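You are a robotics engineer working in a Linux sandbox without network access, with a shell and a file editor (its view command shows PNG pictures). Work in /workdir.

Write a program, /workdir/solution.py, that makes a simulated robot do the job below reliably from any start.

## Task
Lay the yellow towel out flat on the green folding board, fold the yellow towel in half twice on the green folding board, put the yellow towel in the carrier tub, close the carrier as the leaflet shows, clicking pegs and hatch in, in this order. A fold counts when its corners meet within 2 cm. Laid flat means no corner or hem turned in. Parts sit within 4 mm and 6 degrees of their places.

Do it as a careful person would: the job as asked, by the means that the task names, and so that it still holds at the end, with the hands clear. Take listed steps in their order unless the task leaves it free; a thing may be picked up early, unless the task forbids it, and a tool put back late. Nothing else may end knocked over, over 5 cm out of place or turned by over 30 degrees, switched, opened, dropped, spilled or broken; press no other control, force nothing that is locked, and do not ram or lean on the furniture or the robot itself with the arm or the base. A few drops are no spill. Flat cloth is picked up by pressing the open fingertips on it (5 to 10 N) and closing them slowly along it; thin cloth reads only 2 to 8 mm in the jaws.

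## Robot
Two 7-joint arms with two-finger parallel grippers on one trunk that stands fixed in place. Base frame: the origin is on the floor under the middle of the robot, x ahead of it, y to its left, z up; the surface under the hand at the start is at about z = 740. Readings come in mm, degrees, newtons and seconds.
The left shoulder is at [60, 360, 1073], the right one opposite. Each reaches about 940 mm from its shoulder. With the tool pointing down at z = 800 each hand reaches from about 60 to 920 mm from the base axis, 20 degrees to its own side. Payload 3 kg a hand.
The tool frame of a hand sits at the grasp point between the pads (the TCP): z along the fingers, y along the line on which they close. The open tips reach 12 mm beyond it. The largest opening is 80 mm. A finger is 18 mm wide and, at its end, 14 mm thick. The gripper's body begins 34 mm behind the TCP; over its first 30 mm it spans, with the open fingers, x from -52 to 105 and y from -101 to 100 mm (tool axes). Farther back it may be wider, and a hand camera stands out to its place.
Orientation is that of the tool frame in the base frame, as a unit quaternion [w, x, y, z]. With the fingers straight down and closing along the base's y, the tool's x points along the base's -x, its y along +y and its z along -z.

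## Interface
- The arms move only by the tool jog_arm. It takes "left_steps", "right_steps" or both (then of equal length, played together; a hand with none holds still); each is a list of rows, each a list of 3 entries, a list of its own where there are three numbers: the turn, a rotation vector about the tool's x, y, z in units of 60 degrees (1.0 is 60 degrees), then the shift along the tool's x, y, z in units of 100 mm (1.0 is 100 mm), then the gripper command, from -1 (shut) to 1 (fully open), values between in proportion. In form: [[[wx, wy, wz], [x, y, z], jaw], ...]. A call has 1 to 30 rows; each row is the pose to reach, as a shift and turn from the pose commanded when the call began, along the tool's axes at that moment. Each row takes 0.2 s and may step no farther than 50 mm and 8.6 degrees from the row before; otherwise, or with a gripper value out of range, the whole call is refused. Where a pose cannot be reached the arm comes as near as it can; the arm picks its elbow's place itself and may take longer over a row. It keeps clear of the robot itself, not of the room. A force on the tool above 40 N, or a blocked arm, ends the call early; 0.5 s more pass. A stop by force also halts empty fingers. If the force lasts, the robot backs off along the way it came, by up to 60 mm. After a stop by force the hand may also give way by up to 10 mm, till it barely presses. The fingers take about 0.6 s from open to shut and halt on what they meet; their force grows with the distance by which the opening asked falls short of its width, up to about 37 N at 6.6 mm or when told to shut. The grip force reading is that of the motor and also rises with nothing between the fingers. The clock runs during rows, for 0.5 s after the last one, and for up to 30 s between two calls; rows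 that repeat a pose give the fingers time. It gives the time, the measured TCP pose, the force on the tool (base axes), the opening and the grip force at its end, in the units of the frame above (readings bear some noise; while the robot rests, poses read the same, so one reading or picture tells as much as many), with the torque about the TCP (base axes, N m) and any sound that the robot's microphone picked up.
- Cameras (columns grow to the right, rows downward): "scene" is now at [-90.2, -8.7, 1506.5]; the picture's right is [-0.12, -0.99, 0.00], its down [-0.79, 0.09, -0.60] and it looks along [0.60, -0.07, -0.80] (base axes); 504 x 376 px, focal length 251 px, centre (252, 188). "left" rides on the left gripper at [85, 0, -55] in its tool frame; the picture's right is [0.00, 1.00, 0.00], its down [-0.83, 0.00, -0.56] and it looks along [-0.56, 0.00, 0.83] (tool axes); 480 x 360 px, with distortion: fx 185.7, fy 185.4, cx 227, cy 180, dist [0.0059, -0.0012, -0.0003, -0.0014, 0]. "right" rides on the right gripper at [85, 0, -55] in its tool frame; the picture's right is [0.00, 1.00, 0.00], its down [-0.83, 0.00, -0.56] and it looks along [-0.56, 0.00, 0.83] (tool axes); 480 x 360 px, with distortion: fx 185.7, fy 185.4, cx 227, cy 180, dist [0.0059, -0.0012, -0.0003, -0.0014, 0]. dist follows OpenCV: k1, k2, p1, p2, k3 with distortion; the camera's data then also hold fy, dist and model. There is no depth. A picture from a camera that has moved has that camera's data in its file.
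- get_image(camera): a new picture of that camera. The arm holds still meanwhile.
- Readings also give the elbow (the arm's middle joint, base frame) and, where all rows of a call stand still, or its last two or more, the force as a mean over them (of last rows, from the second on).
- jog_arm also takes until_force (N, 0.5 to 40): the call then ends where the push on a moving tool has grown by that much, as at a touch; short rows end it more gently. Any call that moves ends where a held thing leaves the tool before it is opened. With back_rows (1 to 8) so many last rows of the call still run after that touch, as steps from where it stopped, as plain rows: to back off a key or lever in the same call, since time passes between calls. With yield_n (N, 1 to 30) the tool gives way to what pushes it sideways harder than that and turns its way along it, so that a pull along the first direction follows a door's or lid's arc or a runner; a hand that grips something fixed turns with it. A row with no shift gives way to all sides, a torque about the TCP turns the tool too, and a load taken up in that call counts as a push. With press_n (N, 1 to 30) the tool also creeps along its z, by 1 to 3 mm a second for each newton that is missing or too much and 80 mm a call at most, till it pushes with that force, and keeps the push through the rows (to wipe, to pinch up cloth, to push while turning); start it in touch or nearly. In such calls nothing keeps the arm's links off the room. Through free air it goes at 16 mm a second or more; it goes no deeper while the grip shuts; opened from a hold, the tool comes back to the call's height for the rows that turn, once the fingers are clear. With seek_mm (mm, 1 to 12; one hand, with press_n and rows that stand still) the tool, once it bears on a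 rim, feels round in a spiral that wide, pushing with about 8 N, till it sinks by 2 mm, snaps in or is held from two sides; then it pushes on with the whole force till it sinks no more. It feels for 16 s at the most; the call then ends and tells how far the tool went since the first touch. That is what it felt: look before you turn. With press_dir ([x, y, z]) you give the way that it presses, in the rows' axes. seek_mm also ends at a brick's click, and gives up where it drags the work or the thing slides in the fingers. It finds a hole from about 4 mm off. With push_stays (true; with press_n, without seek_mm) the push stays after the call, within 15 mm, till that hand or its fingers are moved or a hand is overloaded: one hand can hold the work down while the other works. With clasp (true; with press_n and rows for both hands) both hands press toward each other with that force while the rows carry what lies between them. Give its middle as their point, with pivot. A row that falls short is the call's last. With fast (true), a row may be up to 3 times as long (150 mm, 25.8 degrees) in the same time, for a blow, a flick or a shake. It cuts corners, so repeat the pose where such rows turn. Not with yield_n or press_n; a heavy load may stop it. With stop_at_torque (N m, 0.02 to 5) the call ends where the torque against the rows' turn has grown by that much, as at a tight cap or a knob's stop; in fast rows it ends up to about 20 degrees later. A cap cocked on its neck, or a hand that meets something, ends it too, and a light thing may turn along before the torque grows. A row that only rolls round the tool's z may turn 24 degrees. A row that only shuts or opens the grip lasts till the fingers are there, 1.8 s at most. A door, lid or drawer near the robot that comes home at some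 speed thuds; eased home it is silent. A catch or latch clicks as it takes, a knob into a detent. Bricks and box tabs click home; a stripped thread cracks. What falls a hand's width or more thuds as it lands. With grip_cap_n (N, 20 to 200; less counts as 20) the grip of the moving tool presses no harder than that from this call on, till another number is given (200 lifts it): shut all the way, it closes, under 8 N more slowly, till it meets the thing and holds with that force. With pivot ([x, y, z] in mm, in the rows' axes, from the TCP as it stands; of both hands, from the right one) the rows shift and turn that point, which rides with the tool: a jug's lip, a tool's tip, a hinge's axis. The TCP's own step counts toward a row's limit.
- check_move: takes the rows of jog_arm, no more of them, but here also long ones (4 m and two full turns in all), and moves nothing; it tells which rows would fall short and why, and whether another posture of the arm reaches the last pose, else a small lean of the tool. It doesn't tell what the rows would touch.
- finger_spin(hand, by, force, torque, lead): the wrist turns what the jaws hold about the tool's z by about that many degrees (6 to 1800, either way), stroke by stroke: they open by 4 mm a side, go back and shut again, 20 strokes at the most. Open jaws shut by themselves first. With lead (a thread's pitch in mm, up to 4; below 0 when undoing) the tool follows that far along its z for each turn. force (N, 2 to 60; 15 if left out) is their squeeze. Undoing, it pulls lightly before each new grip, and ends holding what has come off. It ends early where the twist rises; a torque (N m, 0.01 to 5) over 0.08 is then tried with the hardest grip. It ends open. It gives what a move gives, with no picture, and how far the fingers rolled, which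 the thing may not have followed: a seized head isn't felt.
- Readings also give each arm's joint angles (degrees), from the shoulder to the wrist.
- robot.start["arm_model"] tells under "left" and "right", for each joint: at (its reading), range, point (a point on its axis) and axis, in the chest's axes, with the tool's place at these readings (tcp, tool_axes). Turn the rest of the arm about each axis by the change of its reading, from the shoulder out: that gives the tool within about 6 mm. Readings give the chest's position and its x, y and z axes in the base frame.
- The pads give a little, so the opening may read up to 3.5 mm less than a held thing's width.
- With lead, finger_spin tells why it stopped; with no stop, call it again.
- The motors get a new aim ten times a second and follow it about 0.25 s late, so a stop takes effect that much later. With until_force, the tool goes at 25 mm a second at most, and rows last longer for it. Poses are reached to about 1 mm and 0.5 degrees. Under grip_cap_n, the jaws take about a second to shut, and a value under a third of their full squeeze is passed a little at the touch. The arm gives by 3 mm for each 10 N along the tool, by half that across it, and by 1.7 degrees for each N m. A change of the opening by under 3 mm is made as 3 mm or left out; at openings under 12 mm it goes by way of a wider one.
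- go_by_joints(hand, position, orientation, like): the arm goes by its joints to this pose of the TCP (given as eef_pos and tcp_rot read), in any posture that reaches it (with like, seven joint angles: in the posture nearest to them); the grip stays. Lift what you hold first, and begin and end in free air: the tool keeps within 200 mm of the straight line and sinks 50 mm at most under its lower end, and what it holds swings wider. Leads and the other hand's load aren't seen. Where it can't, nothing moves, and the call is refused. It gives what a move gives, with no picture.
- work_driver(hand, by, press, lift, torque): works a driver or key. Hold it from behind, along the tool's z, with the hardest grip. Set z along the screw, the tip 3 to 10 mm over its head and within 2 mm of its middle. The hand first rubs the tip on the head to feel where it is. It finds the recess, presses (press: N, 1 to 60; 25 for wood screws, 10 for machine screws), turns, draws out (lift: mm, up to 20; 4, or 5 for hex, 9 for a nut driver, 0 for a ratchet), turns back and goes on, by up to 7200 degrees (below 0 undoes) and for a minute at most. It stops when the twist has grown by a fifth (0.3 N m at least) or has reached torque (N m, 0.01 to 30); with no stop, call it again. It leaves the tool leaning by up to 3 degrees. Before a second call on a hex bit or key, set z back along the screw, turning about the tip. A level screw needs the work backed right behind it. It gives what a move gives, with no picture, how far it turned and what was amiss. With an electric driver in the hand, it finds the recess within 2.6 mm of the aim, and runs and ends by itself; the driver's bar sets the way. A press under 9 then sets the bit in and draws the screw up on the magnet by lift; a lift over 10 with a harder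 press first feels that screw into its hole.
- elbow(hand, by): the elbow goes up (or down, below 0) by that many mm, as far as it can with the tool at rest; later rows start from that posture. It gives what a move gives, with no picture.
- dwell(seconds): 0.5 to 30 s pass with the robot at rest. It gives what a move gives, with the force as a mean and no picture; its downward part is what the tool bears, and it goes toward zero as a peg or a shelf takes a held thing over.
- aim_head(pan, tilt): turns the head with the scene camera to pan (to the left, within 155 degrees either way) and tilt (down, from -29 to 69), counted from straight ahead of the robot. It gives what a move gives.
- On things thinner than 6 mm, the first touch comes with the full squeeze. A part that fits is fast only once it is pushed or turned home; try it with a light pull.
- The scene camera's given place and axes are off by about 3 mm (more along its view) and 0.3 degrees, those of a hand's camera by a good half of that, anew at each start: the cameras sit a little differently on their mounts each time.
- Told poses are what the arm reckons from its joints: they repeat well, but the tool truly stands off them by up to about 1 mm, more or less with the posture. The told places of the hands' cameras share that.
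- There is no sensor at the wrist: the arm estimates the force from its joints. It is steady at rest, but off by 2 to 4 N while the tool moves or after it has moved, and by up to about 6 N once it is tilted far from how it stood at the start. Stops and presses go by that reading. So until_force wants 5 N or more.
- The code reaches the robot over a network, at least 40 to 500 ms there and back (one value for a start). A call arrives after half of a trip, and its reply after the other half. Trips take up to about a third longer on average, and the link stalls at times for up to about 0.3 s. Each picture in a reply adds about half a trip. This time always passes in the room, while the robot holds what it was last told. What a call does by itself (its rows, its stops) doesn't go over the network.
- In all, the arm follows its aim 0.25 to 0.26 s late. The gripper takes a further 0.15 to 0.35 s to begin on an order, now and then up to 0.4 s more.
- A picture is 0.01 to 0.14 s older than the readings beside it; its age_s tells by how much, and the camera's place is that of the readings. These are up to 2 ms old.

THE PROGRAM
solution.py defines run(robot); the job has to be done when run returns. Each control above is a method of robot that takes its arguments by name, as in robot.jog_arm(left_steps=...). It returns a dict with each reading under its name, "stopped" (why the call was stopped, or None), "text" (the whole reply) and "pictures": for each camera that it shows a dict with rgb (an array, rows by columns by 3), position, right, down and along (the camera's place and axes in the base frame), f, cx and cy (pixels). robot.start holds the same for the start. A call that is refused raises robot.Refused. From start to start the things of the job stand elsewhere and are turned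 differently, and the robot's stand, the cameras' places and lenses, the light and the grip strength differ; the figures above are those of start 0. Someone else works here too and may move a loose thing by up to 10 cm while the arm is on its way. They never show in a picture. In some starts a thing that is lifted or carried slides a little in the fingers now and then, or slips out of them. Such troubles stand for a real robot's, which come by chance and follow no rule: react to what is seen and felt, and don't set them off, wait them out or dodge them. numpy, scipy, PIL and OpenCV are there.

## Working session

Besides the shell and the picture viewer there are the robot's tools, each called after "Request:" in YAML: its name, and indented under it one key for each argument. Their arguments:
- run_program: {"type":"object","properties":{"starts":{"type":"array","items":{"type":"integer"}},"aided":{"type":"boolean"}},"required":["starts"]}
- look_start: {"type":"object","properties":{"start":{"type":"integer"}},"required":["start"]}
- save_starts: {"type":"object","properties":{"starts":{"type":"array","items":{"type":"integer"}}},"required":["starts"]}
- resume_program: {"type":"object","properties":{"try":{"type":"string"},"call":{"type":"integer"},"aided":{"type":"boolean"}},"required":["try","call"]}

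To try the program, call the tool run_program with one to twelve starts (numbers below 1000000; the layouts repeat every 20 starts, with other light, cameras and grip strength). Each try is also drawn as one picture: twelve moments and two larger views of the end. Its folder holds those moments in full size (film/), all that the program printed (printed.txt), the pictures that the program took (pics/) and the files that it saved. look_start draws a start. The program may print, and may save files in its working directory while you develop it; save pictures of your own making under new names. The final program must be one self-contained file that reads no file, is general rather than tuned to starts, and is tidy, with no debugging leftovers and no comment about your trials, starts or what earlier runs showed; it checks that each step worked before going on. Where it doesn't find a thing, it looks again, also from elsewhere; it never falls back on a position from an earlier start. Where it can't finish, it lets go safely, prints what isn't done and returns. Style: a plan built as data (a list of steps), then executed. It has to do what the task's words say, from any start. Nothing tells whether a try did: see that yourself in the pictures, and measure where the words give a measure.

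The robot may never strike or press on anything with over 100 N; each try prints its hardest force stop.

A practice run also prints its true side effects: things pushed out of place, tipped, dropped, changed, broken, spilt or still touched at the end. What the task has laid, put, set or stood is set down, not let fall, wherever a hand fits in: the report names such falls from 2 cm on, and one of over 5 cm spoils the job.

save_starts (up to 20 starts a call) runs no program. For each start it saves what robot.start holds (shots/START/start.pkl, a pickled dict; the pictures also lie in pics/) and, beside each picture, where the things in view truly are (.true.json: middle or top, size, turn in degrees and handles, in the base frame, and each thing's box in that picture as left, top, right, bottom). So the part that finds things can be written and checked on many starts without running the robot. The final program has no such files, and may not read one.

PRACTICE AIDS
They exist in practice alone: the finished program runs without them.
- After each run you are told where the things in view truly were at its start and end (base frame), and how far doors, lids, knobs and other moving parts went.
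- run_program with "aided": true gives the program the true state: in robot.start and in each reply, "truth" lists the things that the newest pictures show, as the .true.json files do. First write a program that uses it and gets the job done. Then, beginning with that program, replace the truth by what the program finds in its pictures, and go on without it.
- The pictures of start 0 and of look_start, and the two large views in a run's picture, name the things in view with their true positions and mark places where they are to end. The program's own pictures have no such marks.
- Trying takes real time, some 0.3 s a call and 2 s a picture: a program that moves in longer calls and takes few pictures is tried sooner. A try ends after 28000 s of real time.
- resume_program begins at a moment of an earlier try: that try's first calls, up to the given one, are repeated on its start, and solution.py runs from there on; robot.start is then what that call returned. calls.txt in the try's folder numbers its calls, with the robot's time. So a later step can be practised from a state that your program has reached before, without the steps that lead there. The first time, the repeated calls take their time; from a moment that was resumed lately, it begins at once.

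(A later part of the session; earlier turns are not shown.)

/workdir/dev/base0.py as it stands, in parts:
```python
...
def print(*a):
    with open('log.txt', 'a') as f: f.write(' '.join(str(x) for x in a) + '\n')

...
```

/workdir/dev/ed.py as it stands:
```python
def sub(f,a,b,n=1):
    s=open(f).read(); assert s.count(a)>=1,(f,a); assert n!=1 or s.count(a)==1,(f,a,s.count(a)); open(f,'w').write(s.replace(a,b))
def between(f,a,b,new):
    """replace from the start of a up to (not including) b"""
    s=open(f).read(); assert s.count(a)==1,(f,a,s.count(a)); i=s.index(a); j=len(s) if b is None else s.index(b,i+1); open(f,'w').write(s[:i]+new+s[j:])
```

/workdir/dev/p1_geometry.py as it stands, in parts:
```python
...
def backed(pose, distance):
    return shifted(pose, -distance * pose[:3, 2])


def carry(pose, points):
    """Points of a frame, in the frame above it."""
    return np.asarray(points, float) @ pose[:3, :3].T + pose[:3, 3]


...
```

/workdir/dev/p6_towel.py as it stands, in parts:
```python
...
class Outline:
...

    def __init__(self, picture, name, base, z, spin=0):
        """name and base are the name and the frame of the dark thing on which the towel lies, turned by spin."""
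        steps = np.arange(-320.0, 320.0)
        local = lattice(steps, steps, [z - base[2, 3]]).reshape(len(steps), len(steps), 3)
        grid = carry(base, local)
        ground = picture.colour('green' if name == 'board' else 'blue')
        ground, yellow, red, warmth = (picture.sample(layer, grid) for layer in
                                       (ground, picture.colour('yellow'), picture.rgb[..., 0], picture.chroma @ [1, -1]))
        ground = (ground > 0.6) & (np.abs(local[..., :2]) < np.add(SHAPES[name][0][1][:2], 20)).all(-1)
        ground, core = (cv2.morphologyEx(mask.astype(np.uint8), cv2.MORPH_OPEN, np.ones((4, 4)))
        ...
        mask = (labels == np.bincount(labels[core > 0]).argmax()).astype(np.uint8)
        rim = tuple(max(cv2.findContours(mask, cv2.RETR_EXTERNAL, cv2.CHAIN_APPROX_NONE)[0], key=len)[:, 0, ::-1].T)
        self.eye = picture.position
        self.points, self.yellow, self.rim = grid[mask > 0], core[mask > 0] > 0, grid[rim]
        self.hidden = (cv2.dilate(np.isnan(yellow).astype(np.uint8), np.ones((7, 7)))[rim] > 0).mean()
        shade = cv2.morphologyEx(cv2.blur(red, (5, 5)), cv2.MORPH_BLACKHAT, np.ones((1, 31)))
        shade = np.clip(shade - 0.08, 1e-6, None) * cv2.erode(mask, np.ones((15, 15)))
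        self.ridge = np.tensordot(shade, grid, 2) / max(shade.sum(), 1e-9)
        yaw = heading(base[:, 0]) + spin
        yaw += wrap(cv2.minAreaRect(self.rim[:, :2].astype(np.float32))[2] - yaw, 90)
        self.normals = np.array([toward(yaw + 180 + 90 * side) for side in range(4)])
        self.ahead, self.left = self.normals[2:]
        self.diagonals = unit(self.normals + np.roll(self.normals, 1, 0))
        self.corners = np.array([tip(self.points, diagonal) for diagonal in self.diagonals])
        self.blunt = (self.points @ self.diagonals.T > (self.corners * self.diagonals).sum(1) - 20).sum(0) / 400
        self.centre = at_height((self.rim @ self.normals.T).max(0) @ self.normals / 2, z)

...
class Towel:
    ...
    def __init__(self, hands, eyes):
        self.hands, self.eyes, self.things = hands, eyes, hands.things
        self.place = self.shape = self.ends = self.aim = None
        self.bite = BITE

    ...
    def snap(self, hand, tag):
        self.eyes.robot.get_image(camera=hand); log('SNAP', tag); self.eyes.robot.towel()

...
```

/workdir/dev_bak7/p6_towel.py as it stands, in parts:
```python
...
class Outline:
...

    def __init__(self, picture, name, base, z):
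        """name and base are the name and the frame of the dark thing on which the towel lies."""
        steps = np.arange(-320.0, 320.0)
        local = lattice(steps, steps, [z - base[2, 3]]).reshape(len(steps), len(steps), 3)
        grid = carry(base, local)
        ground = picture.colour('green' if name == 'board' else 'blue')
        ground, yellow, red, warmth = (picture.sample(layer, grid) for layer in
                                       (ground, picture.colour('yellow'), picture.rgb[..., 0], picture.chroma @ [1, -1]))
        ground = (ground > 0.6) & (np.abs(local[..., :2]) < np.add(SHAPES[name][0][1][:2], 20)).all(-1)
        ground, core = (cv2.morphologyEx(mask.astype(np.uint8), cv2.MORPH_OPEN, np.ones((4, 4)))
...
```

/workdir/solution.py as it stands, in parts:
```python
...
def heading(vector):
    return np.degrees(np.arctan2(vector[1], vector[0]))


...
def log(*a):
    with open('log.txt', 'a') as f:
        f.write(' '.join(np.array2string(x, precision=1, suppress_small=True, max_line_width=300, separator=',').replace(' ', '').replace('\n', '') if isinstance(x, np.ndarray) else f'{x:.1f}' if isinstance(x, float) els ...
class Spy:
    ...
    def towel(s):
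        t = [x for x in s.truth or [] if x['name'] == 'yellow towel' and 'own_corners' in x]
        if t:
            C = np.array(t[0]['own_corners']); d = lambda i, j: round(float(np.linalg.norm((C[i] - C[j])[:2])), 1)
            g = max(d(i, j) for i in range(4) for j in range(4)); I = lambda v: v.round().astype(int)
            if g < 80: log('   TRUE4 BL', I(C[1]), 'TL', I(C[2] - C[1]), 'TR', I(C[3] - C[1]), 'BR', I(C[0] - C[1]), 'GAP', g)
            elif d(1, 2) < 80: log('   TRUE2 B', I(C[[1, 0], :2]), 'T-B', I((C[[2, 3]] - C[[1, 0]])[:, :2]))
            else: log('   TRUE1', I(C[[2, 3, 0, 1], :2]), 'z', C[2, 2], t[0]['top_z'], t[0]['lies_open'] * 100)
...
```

```bash
cd /workdir; sed -n 255,275p dev/p6_towel.py; grep -n "log(\|LASTSCORE\|snap(\|traceback\|robot.towel" dev/p*.py | cut -c1-110; cat dev/t92.py; cat dev/ed.py
```

```text
    def iron(self, shape, corner):
        """Stroke a corner outward just above the cloth, and press out the kink that the pinch has left."""
        out = shape.diagonals[corner]
        start, end = (at_height(shape.corners[corner] - inset * out, BOARD_TOP + LAYER + TIP + 2) for inset in (50, 15))
        hand, rotation = self.postures(HANDS, [start, end], np.cross(Z, out), 0)
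        self.hands.through({hand: [frame(start, rotation)]}, step=10, until_force=6)
        self.hands.through({hand: [frame(end, rotation)]}, step=6)
        self.hands.jaws([hand], *[0] * 8, press_n=6)
        self.hands.through({hand: [shifted(self.hands.pose(hand), 45 * Z)]}, step=15, opening=12)

    def smooth(self, shape, short):
        """Draw out the rucks across a side that falls short of its length, toward the end that they are nearer."""
        side = short.argmax()
        end = max((side - 1) % 4, (side + 1) % 4, key=lambda end: (shape.ridge - shape.centre) @ shape.normals[end])
        if short[side - 2] > 18:
            return self.pull(shape, end, min(shape.misplacement(end), key=np.linalg.norm))
        end = max((side - 1) % 4, (side + 1) % 4, key=lambda end: self.lag(shape, side, end))
        corner = end if end == (side + 1) % 4 else side
        log('CORNER', corner, end, short[side])
        self.drag({HANDS: (shape.corners[corner] - 36 * shape.diagonals[corner],
dev/p0_head.py:68:# Colours as log(red / green), log(blue / green) under white light.
dev/p2_camera.py:17:        soft = np.log(cv2.GaussianBlur(self.rgb, (0, 0), 0.7))
dev/p2_camera.py:49:        tints, tint = np.log(colours / colours[:, 1:2]), np.zeros(3)
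dev/p4_robot.py:69:        if cost > 1.5: log('CHOOSE', hand, number, cost)
dev/p4_robot.py:201:        if gain < 0.2: log('   gain', gain * 100)
dev/p4_robot.py:205:                log('   via', via.round())
dev/p4_robot.py:209:            log('   refused', down[0][:3, 3], last.round())
dev/p5_find.py:10:    LASTSCORE[0] = score
dev/p5_find.py:12:LASTSCORE=[0]
dev/p6_towel.py:171:            log('SHAPE', shape.corners[:, :2].round().astype(int), 'len', shape.lengths().
dev/p6_towel.py:172:            self.eyes.robot.towel()
dev/p6_towel.py:239:        log('PULL', side, shift)
dev/p6_towel.py:247:        log('FLAP', point, proper)
dev/p6_towel.py:274:        log('CORNER', corner, end, short[side])
dev/p6_towel.py:374:            log('LAYERS', *[x for end in ends for x in (end.corner[:2], end.ahead, end.ins
dev/p6_towel.py:408:        log('AIM', left.corner[:2], left.ahead, self.aim[:2])
dev/p6_towel.py:427:            log('TOP', *top, 'miss', miss, 'crease', upper, short)
dev/p6_towel.py:464:        log('STOW', hang, top[:3, 3], end[:3, 3], hand, hands.opening(hand)); self.snap(ha
dev/p6_towel.py:471:        log('SHIFT', change[:2, 3])
dev/p6_towel.py:478:        self.snap(hand, 'laid')
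dev/p6_towel.py:480:        self.snap(hand, 'free')
dev/p6_towel.py:492:    def snap(self, hand, tag):
dev/p6_towel.py:493:        self.eyes.robot.get_image(camera=hand); log('SNAP', tag); self.eyes.robot.towel()
dev/p6_towel.py:505:            log('INTUB', np.abs(local[:, :2]).max(0))
dev/p7_parts.py:148:        log('PLAN', name, 'direct', direct.cost, 'best', cost, first.hand, first.goal[:3, 
dev/p7_parts.py:184:        log('CORR', name, goal[:3, 3] - planned[:3, 3], angle_between(goal, planned), LAST
dev/p7_parts.py:194:            log('AGAIN', name, (now - before)[:3, 3])
dev/p7_parts.py:244:        log('PUSH', force, options, self.hands.pose(hand)[:3, 3])
dev/p7_parts.py:247:    def push_till_snap(self, hand, *forces):
dev/p7_parts.py:263:                log('LINE', name, 'unseen', LASTSCORE[0] * 100)
dev/p7_parts.py:265:            log('LINE', name, (reach.pose - aimed.pose)[:3, 3], angle_between(reach.pose, 
dev/p7_parts.py:285:        log('LACK', (hands.pose(move.hand) - reach.pose)[:3, 3], hands.force(move.hand), n
dev/p7_parts.py:287:            self.push_till_snap(move.hand, *((11, 17) if kind_of(name) in CLICKING else (9
dev/p7_parts.py:288:            log('LACK', (hands.pose(move.hand) - reach.pose)[:3, 3])
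dev/p7_parts.py:291:                log('LACK seek', (hands.pose(move.hand) - reach.pose)[:3, 3])
dev/p7_parts.py:295:            self.push_till_snap(move.hand, 17, 24)
dev/p7_parts.py:296:            log('LACK', (hands.pose(move.hand) - reach.pose)[:3, 3])
dev/p7_parts.py:316:        self.push_till_snap(hand, 14, 22, 30)
dev/p7_parts.py:318:        log('PROUD', name, lack)
dev/p7_parts.py:326:        log('CHECK', name, (pose - home)[:3, 3], LASTSCORE[0] * 100, self.hands.heard)
dev/p8_plan.py:54:            log('TROUBLE', repr(setback), '' if isinstance(setback, Trouble) else traceback.
dev/p8_plan.py:68:            log('==', step.words, self.hands.robot.n)
from t51 import *
for run in sys.argv[1:]:
    for n,s,pic,E in replay(run):
        T=[t for t in s['truth'] or [] if t['name']=='drinking bottle' and 'centre' in t]
        if not T or s['cam']=='scene' or pic.opening<79 or n<280: continue
        t=T[0]; c=np.array(t['centre'])
        if np.linalg.norm(pic.position-c)>215 or c[2]>775: continue
        core,mask=part_masks(pic,'bottle')
        best=max((fit_part(pic,mask,'bottle',lying(*(c[:2]-14*toward(y)[:2]),c[2],y)) for y in (t['yaw']+90,t['yaw']-90,t['yaw'],t['yaw']+180)),key=lambda f:f[1])
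        pose,sc=best; ax=-pose[:3,2]; e=pose[:3,3]+14*ax-c
        print(run,n,'board' if c[2]>765 else 'table','ax',round(e@ax,1),'lat',round(e@np.cross(Z,ax),1),'score',round(sc,2),'view along',round(unit(c-pic.position)@ax,2))
def sub(f,a,b,n=1):
    s=open(f).read(); assert s.count(a)>=1,(f,a); assert n!=1 or s.count(a)==1,(f,a,s.count(a)); open(f,'w').write(s.replace(a,b))
def between(f,a,b,new):
    """replace from the start of a up to (not including) b"""
    s=open(f).read(); assert s.count(a)==1,(f,a,s.count(a)); i=s.index(a); j=len(s) if b is None else s.index(b,i+1); open(f,'w').write(s[:i]+new+s[j:])
```

```bash
cd /workdir/dev; cat > /tmp/e.py <<'EOF'
from ed import *
sub('p6_towel.py','def __init__(self, picture, name, base, z, spin=0):','def __init__(self, picture, name, base, z):')
sub('p6_towel.py','on which the towel lies, turned by spin."""','on which the towel lies."""')
sub('p6_towel.py','yaw = heading(base[:, 0]) + spin\n','yaw = heading(base[:, 0])\n')
EOF
PYTHONPATH=. python3 /tmp/e.py
cat > strip.py <<'EOF'
import re, glob, sys, ast
src = ''.join(open(f).read() for f in sorted(glob.glob('/workdir/dev/p[0-9]_*.py')))
src = re.sub(r"    def snap\(self, hand, tag\):\n.*\n\n", "", src)
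out = []
for line in src.split('\n'):
    s = line.strip()
    if s.startswith(('log(', 'LASTSCORE', 'self.eyes.robot.towel()', 'self.snap(')) or re.match(r'if [^:]*: log\(', s):
        continue
    out.append(line)
src = '\n'.join(out)
src = re.sub(r'\n{4,}', '\n\n\n', src).rstrip('\n') + '\n'
tree = ast.parse(src)
assert not re.search(r'(?<![.\w])log\(', src.replace('log(red', '').replace('log(blue', '')), 'log left'
for bad in ('LASTSCORE', 'traceback', 'truth', 'pickle', 'open('):
    assert bad not in src, bad
names = {n.id for n in ast.walk(tree) if isinstance(n, ast.Name) and isinstance(n.ctx, ast.Load)} | {n.attr for n in ast.walk(tree) if isinstance(n, ast.Attribute)}
strings = {n.value for n in ast.walk(tree) if isinstance(n, ast.Constant) and isinstance(n.value, str)}
for n in ast.walk(tree):
    if isinstance(n, (ast.FunctionDef, ast.ClassDef)) and n.name not in names | strings and n.name not in ('__init__', 'run'):
        print('unused def', n.name)
    if isinstance(n, ast.FunctionDef):
        loads = {m.id for m in ast.walk(n) if isinstance(m, ast.Name) and isinstance(m.ctx, ast.Load)}
        for m in ast.walk(n):
            if isinstance(m, ast.Name) and isinstance(m.ctx, ast.Store) and m.id not in loads and m.id != '_':
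                print('unused local', n.name, m.id)
        for a in n.args.args:
            if a.arg not in loads and a.arg != 'self':
                print('unused arg', n.name, a.arg)
for n in tree.body:
    if isinstance(n, ast.Assign):
        for m in ast.walk(n):
            if isinstance(m, ast.Name) and isinstance(m.ctx, ast.Store) and m.id not in names:
                print('unused global', m.id)
loaded = {n.attr for n in ast.walk(tree) if isinstance(n, ast.Attribute) and isinstance(n.ctx, ast.Load)}
for n in ast.walk(tree):
    if isinstance(n, ast.Attribute) and isinstance(n.ctx, ast.Store) and n.attr not in loaded | strings:
        print('unused attr', n.attr)
print('lines', src.count('\n'), 'long', sum(len(l) > 120 for l in src.split('\n')), 'max', max(map(len, src.split('\n'))))
open(sys.argv[1] if len(sys.argv) > 1 else '/workdir/solution.py', 'w').write(src)
EOF
python3 strip.py; cd ..; python3 -c "import solution"; awk 'length>120 {print FILENAME":"NR": "length}' solution.py | tr '\n' ' '
```

```text
unused def backed
lines 1999 long 15 max 133
solution.py:348: 124 solution.py:670: 122 solution.py:674: 121 solution.py:684: 128 solution.py:975: 124 solution.py:1078: 121 solution.py:1177: 124 solution.py:1296: 123 solution.py:1496: 129 solution.py:1513: 124 solution.py:1567: 122 solution.py:1602: 133 solution.py:1603: 121 solution.py:1642: 123 solution.py:1873: 121 
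```

```bash
cd /workdir/dev; cat > /tmp/e.py <<'EOF'
from ed import *
between('p1_geometry.py','def backed(pose, distance):','def carry(','')
EOF
PYTHONPATH=. python3 /tmp/e.py; python3 strip.py; cd ..; python3 -c "import solution"
```

```text
lines 1995 long 15 max 133
```

Request:
run_program:
  starts: [220,221,222,223,224,225,226,227,228,229,230,231]

```text
start 220: the program ran to its end; ended at 968 s after 395 calls; force stops 0; side effects: none; picture: runs/064_start220/film.png
truly, at the start (base frame, mm): yellow towel middle [444.0, 5.0, 764.0], its own corners [[580.0, -128.0, 759.0], [565.0, 176.0, 759.0], [404.0, 37.0, 764.0], [322.0, -129.0, 759.0]], 77% lying open; green folding board top [422.0, -27.0, 756.0], turned 90.0 degrees; carrier tub top [448.0, 328.0, 744.0], turned -90.0 degrees; carrier cover middle [465.0, -421.0, 795.0], turned 179.0 degrees; drinking bottle middle [643.0, 28.0, 757.0], turned 43.0 degrees; cover peg middle [653.0, 325.0, 750.0], turned 34.0 degrees; cover peg middle [649.0, 112.0, 750.0], turned 96.0 degrees; feeding hatch middle [657.0, -285.0, 776.0], turned 102.0 degrees; carrier tub middle [448.0, 328.0, 771.0], turned -90.0 degrees; peg block middle [635.0, 213.0, 751.0], turned -90.0 degrees; bottle block middle [650.0, -253.0, 757.0], turned -78.0 degrees; green folding board middle [422.0, -27.0, 748.0], turned -90.0 degrees; leaflet middle [813.0, 35.0, 873.0], turned -90.0 degrees
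truly, at the end (base frame, mm): yellow towel middle [447.0, 320.0, 762.0], its own corners [[521.0, 393.0, 761.0], [516.0, 384.0, 747.0], [527.0, 386.0, 752.0], [519.0, 392.0, 756.0]], 23% lying open; green folding board top [422.0, -27.0, 756.0], turned 90.0 degrees; carrier cover middle [448.0, 328.0, 848.0], turned -90.0 degrees; drinking bottle middle [533.0, 328.0, 882.0], turned -88.0 degrees; cover peg middle [302.0, 327.0, 802.0], turned 168.0 degrees; feeding hatch middle [368.0, 328.0, 873.0], turned 165.0 degrees
truly, parts that move: door lever turns from 0 (shut) to 40 (open) degrees: -0 at the start, -0 to -0 on the way, -0 at the end
The job is done.

start 221: the program ran to its end; ended at 778 s after 380 calls; force stops 0; side effects: none; picture: runs/064_start221/film.png
truly, at the start (base frame, mm): yellow towel middle [541.0, -67.0, 764.0], its own corners [[672.0, -204.0, 759.0], [666.0, 101.0, 759.0], [501.0, -34.0, 764.0], [415.0, -198.0, 759.0]], 77% lying open; green folding board top [533.0, -49.0, 756.0], turned 90.0 degrees; carrier tub top [548.0, 278.0, 744.0], turned -90.0 degrees; carrier cover middle [489.0, -441.0, 795.0], turned -1.0 degrees; drinking bottle middle [801.0, -411.0, 757.0], turned 103.0 degrees; cover peg middle [838.0, 141.0, 750.0], turned 162.0 degrees; cover peg middle [725.0, -133.0, 750.0], turned 121.0 degrees; feeding hatch middle [745.0, -279.0, 776.0], turned 97.0 degrees; carrier tub middle [548.0, 278.0, 771.0], turned -90.0 degrees; green folding board middle [533.0, -49.0, 748.0], turned -90.0 degrees; peg block middle [735.0, 163.0, 751.0], turned -90.0 degrees; bottle block middle [741.0, -246.0, 757.0], turned -83.0 degrees
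truly, at the end (base frame, mm): yellow towel middle [547.0, 268.0, 760.0], its own corners [[621.0, 334.0, 769.0], [614.0, 337.0, 747.0], [626.0, 338.0, 751.0], [623.0, 337.0, 757.0]], 24% lying open; green folding board top [533.0, -49.0, 756.0], turned 90.0 degrees; carrier cover middle [547.0, 278.0, 848.0], turned -90.0 degrees; drinking bottle middle [632.0, 278.0, 882.0], turned -173.0 degrees; cover peg middle [401.0, 278.0, 802.0], turned -169.0 degrees; feeding hatch middle [467.0, 279.0, 873.0], turned 144.0 degrees
truly, parts that move: door lever turns from 0 (shut) to 40 (open) degrees: -0 at the start, -0 to -0 on the way, -0 at the end
Could not click the far peg in: the peg far has moved.
The job is done.

start 222: the program ran to its end; ended at 843 s after 409 calls; force stops 0; side effects: none; picture: runs/064_start222/film.png
truly, at the start (base frame, mm): yellow towel middle [579.0, 70.0, 764.0], its own corners [[714.0, -65.0, 759.0], [702.0, 240.0, 759.0], [539.0, 103.0, 764.0], [456.0, -63.0, 759.0]], 78% lying open; green folding board top [588.0, 98.0, 756.0], turned 90.0 degrees; carrier tub top [598.0, 428.0, 744.0], turned -90.0 degrees; carrier cover middle [598.0, -237.0, 795.0], turned -90.0 degrees; drinking bottle middle [780.0, 149.0, 757.0], turned 172.0 degrees; cover peg middle [837.0, 356.0, 750.0], turned -93.0 degrees; cover peg middle [814.0, 235.0, 750.0], turned -111.0 degrees; feeding hatch middle [791.0, -150.0, 776.0], turned 93.0 degrees; carrier tub middle [598.0, 428.0, 771.0], turned -90.0 degrees; green folding board middle [588.0, 98.0, 748.0], turned -90.0 degrees; bottle block middle [790.0, -117.0, 757.0], turned -87.0 degrees
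truly, at the end (base frame, mm): yellow towel middle [601.0, 413.0, 763.0], its own corners [[665.0, 489.0, 773.0], [666.0, 481.0, 747.0], [678.0, 481.0, 752.0], [669.0, 490.0, 755.0]], 22% lying open; green folding board top [588.0, 98.0, 756.0], turned 90.0 degrees; carrier cover middle [599.0, 427.0, 848.0], turned -90.0 degrees; drinking bottle middle [685.0, 427.0, 882.0], turned 165.0 degrees; feeding hatch middle [519.0, 426.0, 873.0], turned 157.0 degrees
The job is done.

start 223: the program ran to its end; ended at 836 s after 371 calls; force stops 0; side effects: none; picture: runs/064_start223/film.png
truly, at the start (base frame, mm): yellow towel middle [494.0, -95.0, 764.0], its own corners [[630.0, -228.0, 758.0], [615.0, 76.0, 759.0], [454.0, -63.0, 764.0], [372.0, -229.0, 759.0]], 77% lying open; green folding board top [470.0, -97.0, 756.0], turned 89.0 degrees; carrier tub top [498.0, 228.0, 744.0], turned -90.0 degrees; carrier cover middle [474.0, -508.0, 795.0], turned -167.0 degrees; drinking bottle middle [687.0, -255.0, 790.0], turned -97.0 degrees; cover peg middle [694.0, 270.0, 750.0], turned 5.0 degrees; cover peg middle [772.0, 200.0, 750.0], turned 0.0 degrees; feeding hatch middle [679.0, -326.0, 776.0], turned 83.0 degrees; carrier tub middle [498.0, 228.0, 771.0], turned -90.0 degrees; peg block middle [685.0, 113.0, 751.0], turned -90.0 degrees; bottle block middle [682.0, -293.0, 757.0], turned -97.0 degrees; green folding board middle [470.0, -97.0, 748.0], turned -91.0 degrees; leaflet middle [847.0, -103.0, 873.0], turned -87.0 degrees
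truly, at the end (base frame, mm): yellow towel middle [501.0, 222.0, 761.0], its own corners [[571.0, 296.0, 761.0], [563.0, 289.0, 747.0], [574.0, 289.0, 751.0], [577.0, 294.0, 755.0]], 24% lying open; green folding board top [470.0, -97.0, 756.0], turned 89.0 degrees; carrier cover middle [499.0, 228.0, 848.0], turned -90.0 degrees; drinking bottle middle [585.0, 228.0, 882.0], turned -51.0 degrees; cover peg middle [353.0, 229.0, 802.0], turned -168.0 degrees; feeding hatch middle [419.0, 228.0, 873.0], turned 146.0 degrees
Could not click the hatch in: the right hand was stopped in row 5 (right hand): the force on the tool changed by as much as was asked; the commanded pose now lies on the row's line, as far along as the tool got.
The job is done.

start 224: the program ran to its end; ended at 850 s after 358 calls; force stops 0; side effects: none; picture: runs/064_start224/film.png
truly, at the start (base frame, mm): yellow towel middle [529.0, -53.0, 764.0], its own corners [[666.0, -185.0, 759.0], [649.0, 119.0, 759.0], [489.0, -21.0, 764.0], [408.0, -188.0, 759.0]], 78% lying open; green folding board top [525.0, -53.0, 756.0], turned 92.0 degrees; carrier tub top [548.0, 278.0, 744.0], turned -90.0 degrees; carrier cover middle [505.0, -449.0, 795.0], turned 102.0 degrees; drinking bottle middle [767.0, -143.0, 757.0], turned 58.0 degrees; cover peg middle [756.0, 49.0, 750.0], turned 151.0 degrees; cover peg middle [740.0, -12.0, 750.0], turned -149.0 degrees; feeding hatch middle [751.0, -320.0, 776.0], turned 94.0 degrees; carrier tub middle [548.0, 278.0, 771.0], turned -90.0 degrees; peg block middle [735.0, 163.0, 751.0], turned -90.0 degrees; bottle block middle [748.0, -287.0, 757.0], turned -86.0 degrees; green folding board middle [525.0, -53.0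, 748.0], turned -88.0 degrees
truly, at the end (base frame, mm): yellow towel middle [547.0, 273.0, 761.0], its own corners [[616.0, 352.0, 760.0], [607.0, 343.0, 747.0], [625.0, 342.0, 751.0], [614.0, 349.0, 756.0]], 24% lying open; green folding board top [526.0, -52.0, 756.0], turned 92.0 degrees; carrier cover middle [547.0, 281.0, 848.0], turned -90.0 degrees; drinking bottle middle [632.0, 282.0, 882.0], turned -152.0 degrees; cover peg middle [402.0, 280.0, 802.0], turned -168.0 degrees; cover peg middle [694.0, 280.0, 802.0], turned 11.0 degrees; feeding hatch middle [467.0, 281.0, 873.0], turned 137.0 degrees
truly, parts that move: door lever turns from 0 (shut) to 40 (open) degrees: -0 at the start, -0 to -0 on the way, -0 at the end
The job is done.

start 225: the program ran to its end; ended at 906 s after 417 calls; force stops 0; side effects: none; picture: runs/064_start225/film.png
truly, at the start (base frame, mm): yellow towel middle [594.0, 105.0, 764.0], its own corners [[730.0, -28.0, 759.0], [715.0, 276.0, 759.0], [554.0, 137.0, 764.0], [472.0, -29.0, 759.0]], 77% lying open; green folding board top [588.0, 98.0, 756.0], turned 90.0 degrees; carrier tub top [598.0, 428.0, 744.0], turned -90.0 degrees; carrier cover middle [614.0, -295.0, 795.0], turned 4.0 degrees; drinking bottle middle [777.0, 82.0, 757.0], turned -166.0 degrees; cover peg middle [819.0, 424.0, 750.0], turned -57.0 degrees; cover peg middle [803.0, -2.0, 750.0], turned -20.0 degrees; feeding hatch middle [790.0, -156.0, 776.0], turned 92.0 degrees; carrier tub middle [598.0, 428.0, 771.0], turned -90.0 degrees; peg block middle [785.0, 313.0, 751.0], turned -90.0 degrees; green folding board middle [588.0, 98.0, 748.0], turned -90.0 degrees
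truly, at the end (base frame, mm): yellow towel middle [596.0, 420.0, 760.0], its own corners [[669.0, 494.0, 762.0], [667.0, 488.0, 747.0], [674.0, 489.0, 751.0], [675.0, 493.0, 756.0]], 24% lying open; green folding board top [588.0, 98.0, 756.0], turned 90.0 degrees; carrier cover middle [598.0, 426.0, 848.0], turned -90.0 degrees; drinking bottle middle [683.0, 426.0, 882.0], turned -150.0 degrees; feeding hatch middle [518.0, 426.0, 873.0], turned 146.0 degrees
The job is done.

start 226: the program ran to its end; ended at 631 s after 300 calls; force stops 0; side effects: none; picture: runs/064_start226/film.png
truly, at the start (base frame, mm): yellow towel middle [537.0, -95.0, 764.0], its own corners [[665.0, -235.0, 759.0], [666.0, 70.0, 759.0], [498.0, -61.0, 764.0], [408.0, -223.0, 759.0]], 76% lying open; green folding board top [538.0, -102.0, 756.0], turned 90.0 degrees; carrier tub top [548.0, 228.0, 744.0], turned -90.0 degrees; carrier cover middle [553.0, -537.0, 795.0], turned -176.0 degrees; drinking bottle middle [743.0, 16.0, 757.0], turned 135.0 degrees; cover peg middle [774.0, 193.0, 750.0], turned 43.0 degrees; cover peg middle [741.0, -111.0, 750.0], turned -50.0 degrees; feeding hatch middle [751.0, -356.0, 776.0], turned 93.0 degrees; carrier tub middle [548.0, 228.0, 771.0], turned -90.0 degrees; peg block middle [735.0, 113.0, 751.0], turned -90.0 degrees; green folding board middle [538.0, -102.0, 748.0], turned -90.0 degrees; bottle block middle [750.0, -323.0, 757.0], turned -87.0 degrees; leaflet middle [921.0, -74.0, 873.0], turned -87.0 degrees
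truly, at the end (base frame, mm): yellow towel middle [550.0, 222.0, 762.0], its own corners [[623.0, 295.0, 760.0], [608.0, 290.0, 747.0], [625.0, 291.0, 749.0], [626.0, 293.0, 754.0]], 23% lying open; carrier tub top [548.0, 229.0, 744.0], turned -90.0 degrees; carrier cover middle [534.0, -64.0, 811.0], turned -90.0 degrees; drinking bottle middle [743.0, 16.0, 757.0], turned 135.0 degrees; cover peg middle [741.0, -111.0, 750.0], turned -50.0 degrees; feeding hatch middle [751.0, -356.0, 776.0], turned 93.0 degrees
truly, parts that move: door lever turns from 0 (shut) to 40 (open) degrees: -0 at the start, -0 to -0 on the way, -0 at the end
Could not set the cover on the tub: the cover is not in its place.
Could not set the cover on the tub: the left hand was stopped in row 5 (left hand): the held thing left the tool; the commanded pose is now the measured one.
Could not set the cover on the tub: the cover cannot be made out.
Could not set the cover on the tub: the cover cannot be made out.
Not done: set the cover on the tub; click the near peg in; click the far peg in; click the hatch in; stand the bottle in the cover; take the hands away.

start 227: the program ran to its end; ended at 580 s after 250 calls; force stops 0; side effects: none; picture: runs/064_start227/film.png
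truly, at the start (base frame, mm): yellow towel middle [544.0, 105.0, 764.0], its own corners [[680.0, -28.0, 759.0], [665.0, 276.0, 759.0], [504.0, 137.0, 764.0], [422.0, -29.0, 759.0]], 77% lying open; green folding board top [526.0, 98.0, 756.0], turned 89.0 degrees; carrier tub top [548.0, 428.0, 744.0], turned -90.0 degrees; carrier cover middle [616.0, -346.0, 795.0], turned -83.0 degrees; drinking bottle middle [783.0, 76.0, 757.0], turned -34.0 degrees; cover peg middle [781.0, 198.0, 750.0], turned -135.0 degrees; cover peg middle [772.0, 418.0, 750.0], turned 138.0 degrees; feeding hatch middle [764.0, -99.0, 776.0], turned 103.0 degrees; carrier tub middle [548.0, 428.0, 771.0], turned -90.0 degrees; bottle block middle [757.0, -67.0, 757.0], turned -77.0 degrees; peg block middle [735.0, 313.0, 751.0], turned -90.0 degrees; green folding board middle [526.0, 98.0, 748.0], turned -91.0 degrees
truly, at the end (base frame, mm): yellow towel middle [547.0, 422.0, 760.0], its own corners [[616.0, 496.0, 761.0], [616.0, 486.0, 747.0], [624.0, 487.0, 752.0], [626.0, 492.0, 756.0]], 25% lying open; green folding board top [526.0, 98.0, 756.0], turned 89.0 degrees; carrier tub top [548.0, 428.0, 744.0], turned -90.0 degrees; carrier cover middle [651.0, -170.0, 811.0], turned -85.0 degrees; drinking bottle middle [783.0, 76.0, 757.0], turned -34.0 degrees; feeding hatch middle [789.0, -58.0, 778.0], turned 113.0 degrees
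Could not set the cover on the tub: the right hand was stopped (right hand): the held thing left the tool; the commanded pose is now the measured one.
Could not set the cover on the tub: the cover has moved.
Could not set the cover on the tub: the cover has moved.
Could not set the cover on the tub: the cover has moved.
Not done: set the cover on the tub; click the near peg in; click the far peg in; click the hatch in; stand the bottle in the cover; take the hands away.

start 228: the program ran to its end; ended at 871 s after 384 calls; force stops 1, the hardest at 40 N; side effects: none; picture: runs/064_start228/film.png
truly, at the start (base frame, mm): yellow towel middle [435.0, 110.0, 764.0], its own corners [[575.0, -18.0, 759.0], [550.0, 286.0, 759.0], [394.0, 141.0, 764.0], [317.0, -28.0, 759.0]], 77% lying open; green folding board top [438.0, 98.0, 756.0], turned 90.0 degrees; carrier tub top [448.0, 428.0, 744.0], turned -90.0 degrees; carrier cover middle [437.0, -243.0, 795.0], turned -91.0 degrees; drinking bottle middle [635.0, -87.0, 790.0], turned -90.0 degrees; cover peg middle [702.0, 370.0, 750.0], turned -170.0 degrees; cover peg middle [649.0, 187.0, 750.0], turned -170.0 degrees; feeding hatch middle [635.0, -158.0, 776.0], turned 90.0 degrees; carrier tub middle [448.0, 428.0, 771.0], turned -90.0 degrees; bottle block middle [635.0, -125.0, 757.0], turned -90.0 degrees; green folding board middle [438.0, 98.0, 748.0], turned -90.0 degrees; peg block middle [635.0, 313.0, 751.0], turned -90.0 degrees; leaflet middle [802.0, 29.0, 873.0], turned -95.0 degrees
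truly, at the end (base frame, mm): yellow towel middle [449.0, 420.0, 758.0], its own corners [[519.0, 497.0, 766.0], [518.0, 487.0, 747.0], [527.0, 488.0, 752.0], [523.0, 496.0, 756.0]], 26% lying open; green folding board top [438.0, 98.0, 756.0], turned 90.0 degrees; carrier cover middle [450.0, 428.0, 848.0], turned -90.0 degrees; drinking bottle middle [535.0, 427.0, 882.0], turned -42.0 degrees; feeding hatch middle [370.0, 428.0, 873.0], turned 126.0 degrees
Could not click the near peg in: the peg near is not in the jaws as it should be.
The job is done.

start 229: the program ran to its end; ended at 811 s after 377 calls; force stops 0; side effects: none; picture: runs/064_start229/film.png
truly, at the start (base frame, mm): yellow towel middle [433.0, -56.0, 764.0], its own corners [[570.0, -188.0, 759.0], [553.0, 116.0, 759.0], [393.0, -24.0, 764.0], [312.0, -191.0, 759.0]], 77% lying open; green folding board top [434.0, -47.0, 756.0], turned 89.0 degrees; carrier tub top [448.0, 278.0, 744.0], turned -90.0 degrees; carrier cover middle [445.0, -463.0, 795.0], turned -88.0 degrees; drinking bottle middle [634.0, -127.0, 757.0], turned 137.0 degrees; cover peg middle [639.0, -18.0, 750.0], turned 143.0 degrees; cover peg middle [668.0, 57.0, 750.0], turned -6.0 degrees; feeding hatch middle [638.0, -294.0, 776.0], turned 92.0 degrees; bottle block middle [636.0, -261.0, 757.0], turned -88.0 degrees; peg block middle [635.0, 163.0, 751.0], turned -90.0 degrees; carrier tub middle [448.0, 278.0, 771.0], turned -90.0 degrees; leaflet middle [819.0, -80.0, 873.0], turned -90.0 degrees; green folding board middle [434.0, -47.0, 748.0], turned -91.0 degrees
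truly, at the end (base frame, mm): yellow towel middle [446.0, 271.0, 760.0], its own corners [[518.0, 344.0, 761.0], [516.0, 332.0, 747.0], [529.0, 331.0, 751.0], [527.0, 340.0, 754.0]], 24% lying open; green folding board top [434.0, -47.0, 756.0], turned 89.0 degrees; carrier cover middle [446.0, 279.0, 848.0], turned -90.0 degrees; drinking bottle middle [531.0, 279.0, 882.0], turned 146.0 degrees; cover peg middle [301.0, 279.0, 802.0], turned 168.0 degrees; feeding hatch middle [366.0, 280.0, 873.0], turned 146.0 degrees
truly, parts that move: door lever turns from 0 (shut) to 40 (open) degrees: -0 at the start, -0 to -0 on the way, -0 at the end
Could not stand the bottle in the cover: the bottle has moved.
The job is done.

start 230: the program ran to its end; ended at 740 s after 355 calls; force stops 1, the hardest at 40 N; side effects: none; picture: runs/064_start230/film.png
truly, at the start (base frame, mm): yellow towel middle [485.0, -55.0, 764.0], its own corners [[613.0, -196.0, 759.0], [615.0, 109.0, 759.0], [446.0, -21.0, 764.0], [355.0, -182.0, 759.0]], 76% lying open; green folding board top [481.0, -53.0, 756.0], turned 91.0 degrees; carrier tub top [498.0, 278.0, 744.0], turned -90.0 degrees; carrier cover middle [502.0, -449.0, 795.0], turned -174.0 degrees; drinking bottle middle [690.0, -158.0, 757.0], turned 116.0 degrees; cover peg middle [694.0, -33.0, 750.0], turned -150.0 degrees; cover peg middle [767.0, 145.0, 750.0], turned 22.0 degrees; feeding hatch middle [700.0, -315.0, 776.0], turned 87.0 degrees; carrier tub middle [498.0, 278.0, 771.0], turned -90.0 degrees; peg block middle [685.0, 163.0, 751.0], turned -90.0 degrees; bottle block middle [701.0, -282.0, 757.0], turned -93.0 degrees; green folding board middle [481.0, -53.0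, 748.0], turned -89.0 degrees; leaflet middle [866.0, -141.0, 873.0], turned -94.0 degrees
truly, at the end (base frame, mm): yellow towel middle [497.0, 268.0, 758.0], its own corners [[563.0, 341.0, 768.0], [560.0, 345.0, 747.0], [566.0, 347.0, 753.0], [572.0, 348.0, 758.0]], 25% lying open; green folding board top [482.0, -53.0, 756.0], turned 91.0 degrees; carrier cover middle [498.0, 280.0, 848.0], turned -90.0 degrees; drinking bottle middle [583.0, 280.0, 882.0], turned -173.0 degrees; cover peg middle [352.0, 280.0, 802.0], turned 171.0 degrees; feeding hatch middle [418.0, 281.0, 873.0], turned 158.0 degrees
The job is done.

start 231: the program ran to its end; ended at 950 s after 452 calls; force stops 0; side effects: none; picture: runs/064_start231/film.png
truly, at the start (base frame, mm): yellow towel middle [488.0, -14.0, 764.0], its own corners [[620.0, -151.0, 759.0], [613.0, 154.0, 759.0], [448.0, 19.0, 764.0], [362.0, -145.0, 759.0]], 78% lying open; green folding board top [488.0, -2.0, 756.0], turned 90.0 degrees; carrier tub top [498.0, 328.0, 744.0], turned -90.0 degrees; carrier cover middle [498.0, -337.0, 795.0], turned -90.0 degrees; drinking bottle middle [781.0, -301.0, 757.0], turned 166.0 degrees; cover peg middle [702.0, 113.0, 750.0], turned 134.0 degrees; cover peg middle [690.0, 29.0, 750.0], turned -80.0 degrees; feeding hatch middle [685.0, -250.0, 776.0], turned 90.0 degrees; carrier tub middle [498.0, 328.0, 771.0], turned -90.0 degrees; peg block middle [685.0, 213.0, 751.0], turned -90.0 degrees; bottle block middle [685.0, -217.0, 757.0], turned -90.0 degrees; green folding board middle [488.0, -2.0, 748.0], turned -90.0 degrees; leaflet middle [847.0, 24.0, 873.0], turned -90.0 degrees
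truly, at the end (base frame, mm): yellow towel middle [486.0, 311.0, 759.0], its own corners [[556.0, 379.0, 767.0], [558.0, 381.0, 747.0], [567.0, 380.0, 752.0], [567.0, 383.0, 758.0]], 25% lying open; green folding board top [488.0, -2.0, 756.0], turned 90.0 degrees; carrier cover middle [490.0, 318.0, 848.0], turned -88.0 degrees; drinking bottle middle [576.0, 320.0, 882.0], turned 71.0 degrees; cover peg middle [345.0, 313.0, 802.0], turned 170.0 degrees; feeding hatch middle [410.0, 315.0, 873.0], turned -165.0 degrees
truly, parts that move: door lever turns from 0 (shut) to 40 (open) degrees: -0 at the start, -0 to -0 on the way, -0 at the end
Could not click the hatch in: the hatch does not go in.
Could not stand the bottle in the cover: the right hand was stopped (right hand): the held thing left the tool; the commanded pose is now the measured one.
Could not stand the bottle in the cover: the left hand was stopped in row 4 (left hand): the held thing left the tool; the commanded pose is now the measured one.
The job is done.
```

View /workdir/runs/064_start226/film.png

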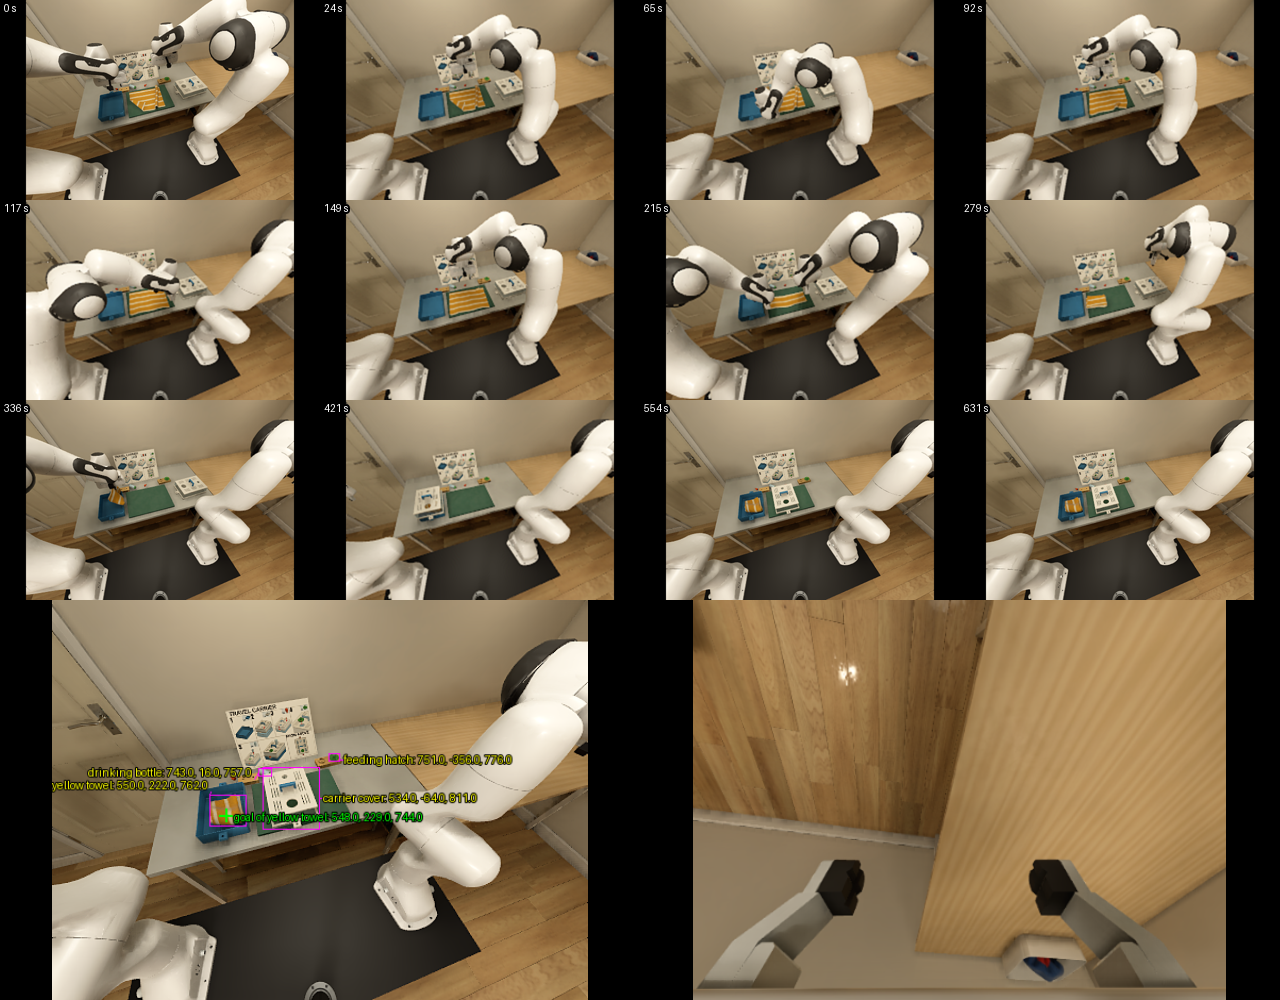

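View /workdir/runs/064_start227/film.png

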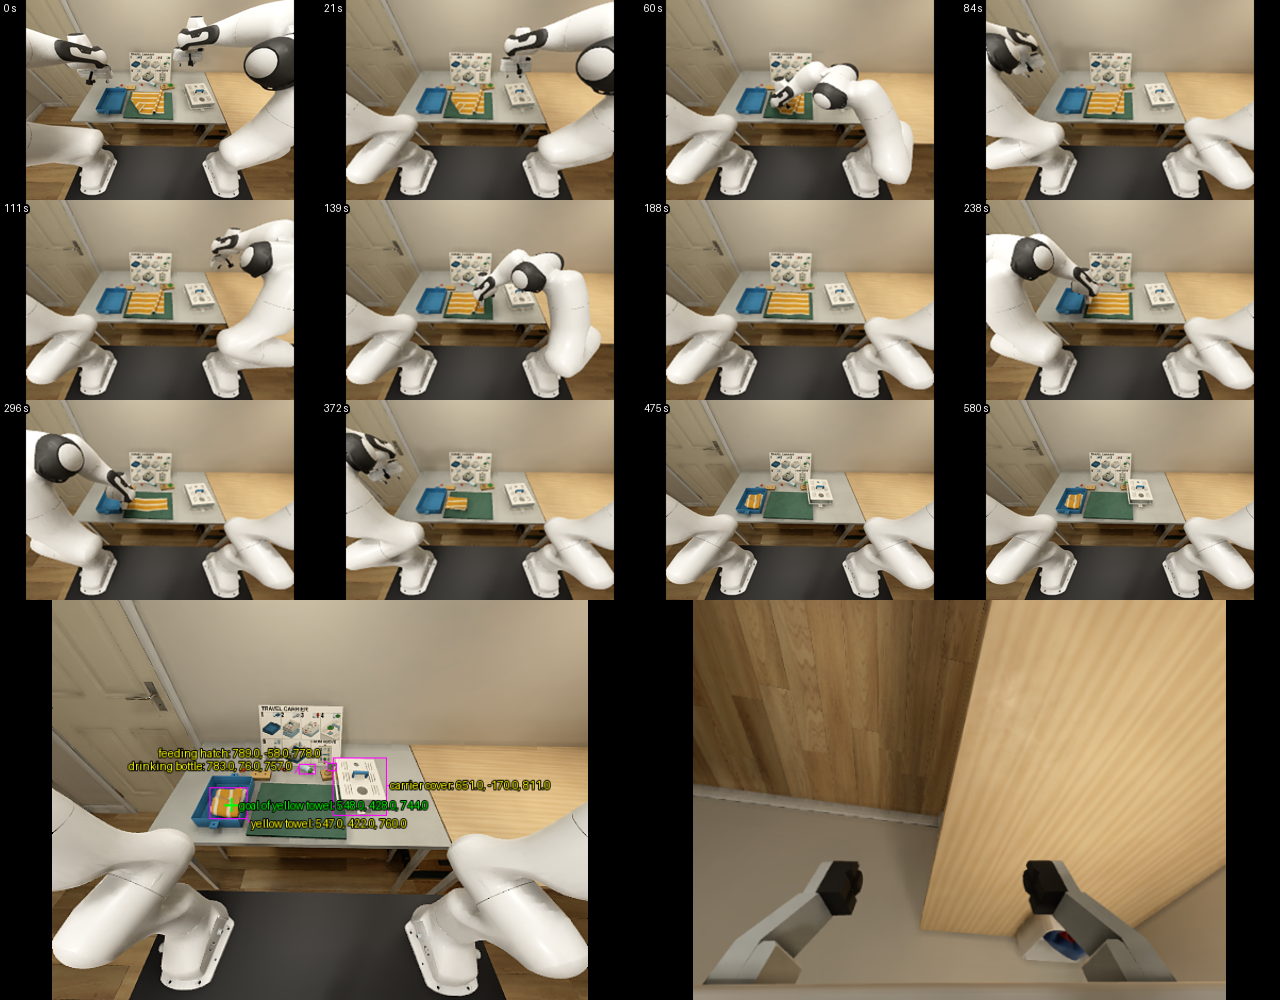

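```bash
cd /workdir; ls runs/064_start226 runs/064_start226/pics | tr '\n' ' '; sed -n '195,300p' runs/064_start226/calls.txt | cut -c1-200
```

```text
runs/064_start226: calls.txt film film.png pics printed.txt solution.py  runs/064_start226/pics: 000_left.json 000_left.png 000_right.json 000_right.png 000_scene.json 000_scene.png 005_scene.json 005_scene.png 007_left.json 007_left.png 011_right.json 011_right.png 014_right.json 014_right.png 016_right.json 016_right.png 033_right.json 033_right.png 047_right.json 047_right.png 059_right.json 059_right.png 080_right.json 080_right.png 093_right.json 093_right.png 121_right.json 121_right.png 141_right.json 141_right.png 143_right.json 143_right.png 164_left.json 164_left.png 177_left.json 177_left.png 180_left.json 180_left.png 183_left.json 183_left.png 193_scene.json 193_scene.png 205_left.json 205_left.png 211_right.json 211_right.png 213_right.json 213_right.png 216_right.json 216_right.png 232_right.json 232_right.png 234_right.json 234_right.png 240_left.json 240_left.png 254_left.json 254_left.png 256_left.json 256_left.png 258_left.json 258_left.png 269_scene.json 269_scene.png 272_right.json 272_right.png 277_left.json 277_left.png 280_right.json 280_right.png 284_left.json 284_left.png 287_right.json 287_right.png 291_left.json 291_left.png 297_right.json 297_right.png 301_left.json 301_left.png 304_right.json 304_right.png 306_right.json 306_right.png 309_scene.json 309_scene.png 312_right.json 312_right.png 316_left.json 316_left.png 319_right.json 319_right.png 323_left.json 323_left.png 326_right.json 326_right.png 330_left.json 330_left.png 335_right.json 335_right.png 340_left.json 340_left.png 343_right.json 343_right.png 195 410.8 s get_image
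196 412.1 s go_by_joints
197 412.2 s get_image
198 416.4 s go_by_joints
199 418.7 s go_by_joints
200 420.8 s go_by_joints
201 423.6 s go_by_joints
202 423.7 s get_image
203 425.8 s jog_arm
204 428.0 s jog_arm
205 429.9 s jog_arm
206 432.6 s jog_arm
207 434.6 s jog_arm
208 436.9 s go_by_joints
209 437.7 s jog_arm
210 441.2 s jog_arm
211 442.8 s jog_arm
212 444.2 s jog_arm
213 446.0 s jog_arm
214 448.7 s go_by_joints
215 448.9 s get_image
216 452.1 s go_by_joints
217 452.2 s get_image
218 455.5 s go_by_joints
219 455.6 s get_image
220 457.0 s jog_arm
221 459.1 s jog_arm
222 461.0 s jog_arm
223 463.8 s jog_arm
224 465.4 s jog_arm
225 467.8 s jog_arm
226 469.2 s jog_arm
227 471.8 s go_by_joints
228 474.2 s go_by_joints
229 474.3 s get_image
230 477.7 s go_by_joints
231 479.9 s go_by_joints
232 480.1 s get_image
233 482.7 s go_by_joints
234 485.7 s go_by_joints
235 486.9 s jog_arm
236 490.4 s go_by_joints
237 490.6 s get_image
238 494.1 s go_by_joints
239 498.3 s go_by_joints
240 498.4 s get_image
241 501.9 s go_by_joints
242 505.2 s go_by_joints
243 505.3 s get_image
244 508.5 s go_by_joints
245 511.6 s go_by_joints
246 511.8 s get_image
247 515.1 s go_by_joints
248 517.5 s go_by_joints
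249 519.9 s go_by_joints
250 520.0 s get_image
251 522.6 s go_by_joints
252 525.6 s go_by_joints
253 528.1 s go_by_joints
254 530.4 s go_by_joints
255 530.5 s get_image
256 533.1 s go_by_joints
257 535.5 s go_by_joints
258 539.1 s go_by_joints
259 539.2 s get_image
260 542.2 s go_by_joints
261 545.0 s go_by_joints
262 545.2 s get_image
263 547.9 s go_by_joints
264 548.0 s get_image
265 551.2 s go_by_joints
266 553.5 s go_by_joints
267 553.6 s get_image
268 556.9 s go_by_joints
269 559.9 s go_by_joints
270 560.1 s get_image
271 563.3 s go_by_joints
272 566.3 s go_by_joints
273 569.8 s go_by_joints
274 569.9 s get_image
275 573.8 s go_by_joints
276 578.0 s go_by_joints
277 578.1 s get_image
278 582.2 s go_by_joints
279 586.0 s go_by_joints
280 586.2 s get_image
281 589.5 s go_by_joints
282 593.4 s go_by_joints
283 593.5 s get_image
284 597.5 s go_by_joints
285 600.0 s go_by_joints
286 602.2 s go_by_joints
287 602.3 s get_image
288 604.8 s go_by_joints
289 607.0 s go_by_joints
290 609.5 s go_by_joints
291 611.9 s go_by_joints
292 612.0 s get_image
293 615.2 s go_by_joints
294 617.5 s go_by_joints
295 620.3 s go_by_joints
296 620.4 s get_image
297 624.1 s go_by_joints
298 626.9 s go_by_joints
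299 627.0 s get_image
300 630.7 s go_by_joints
```

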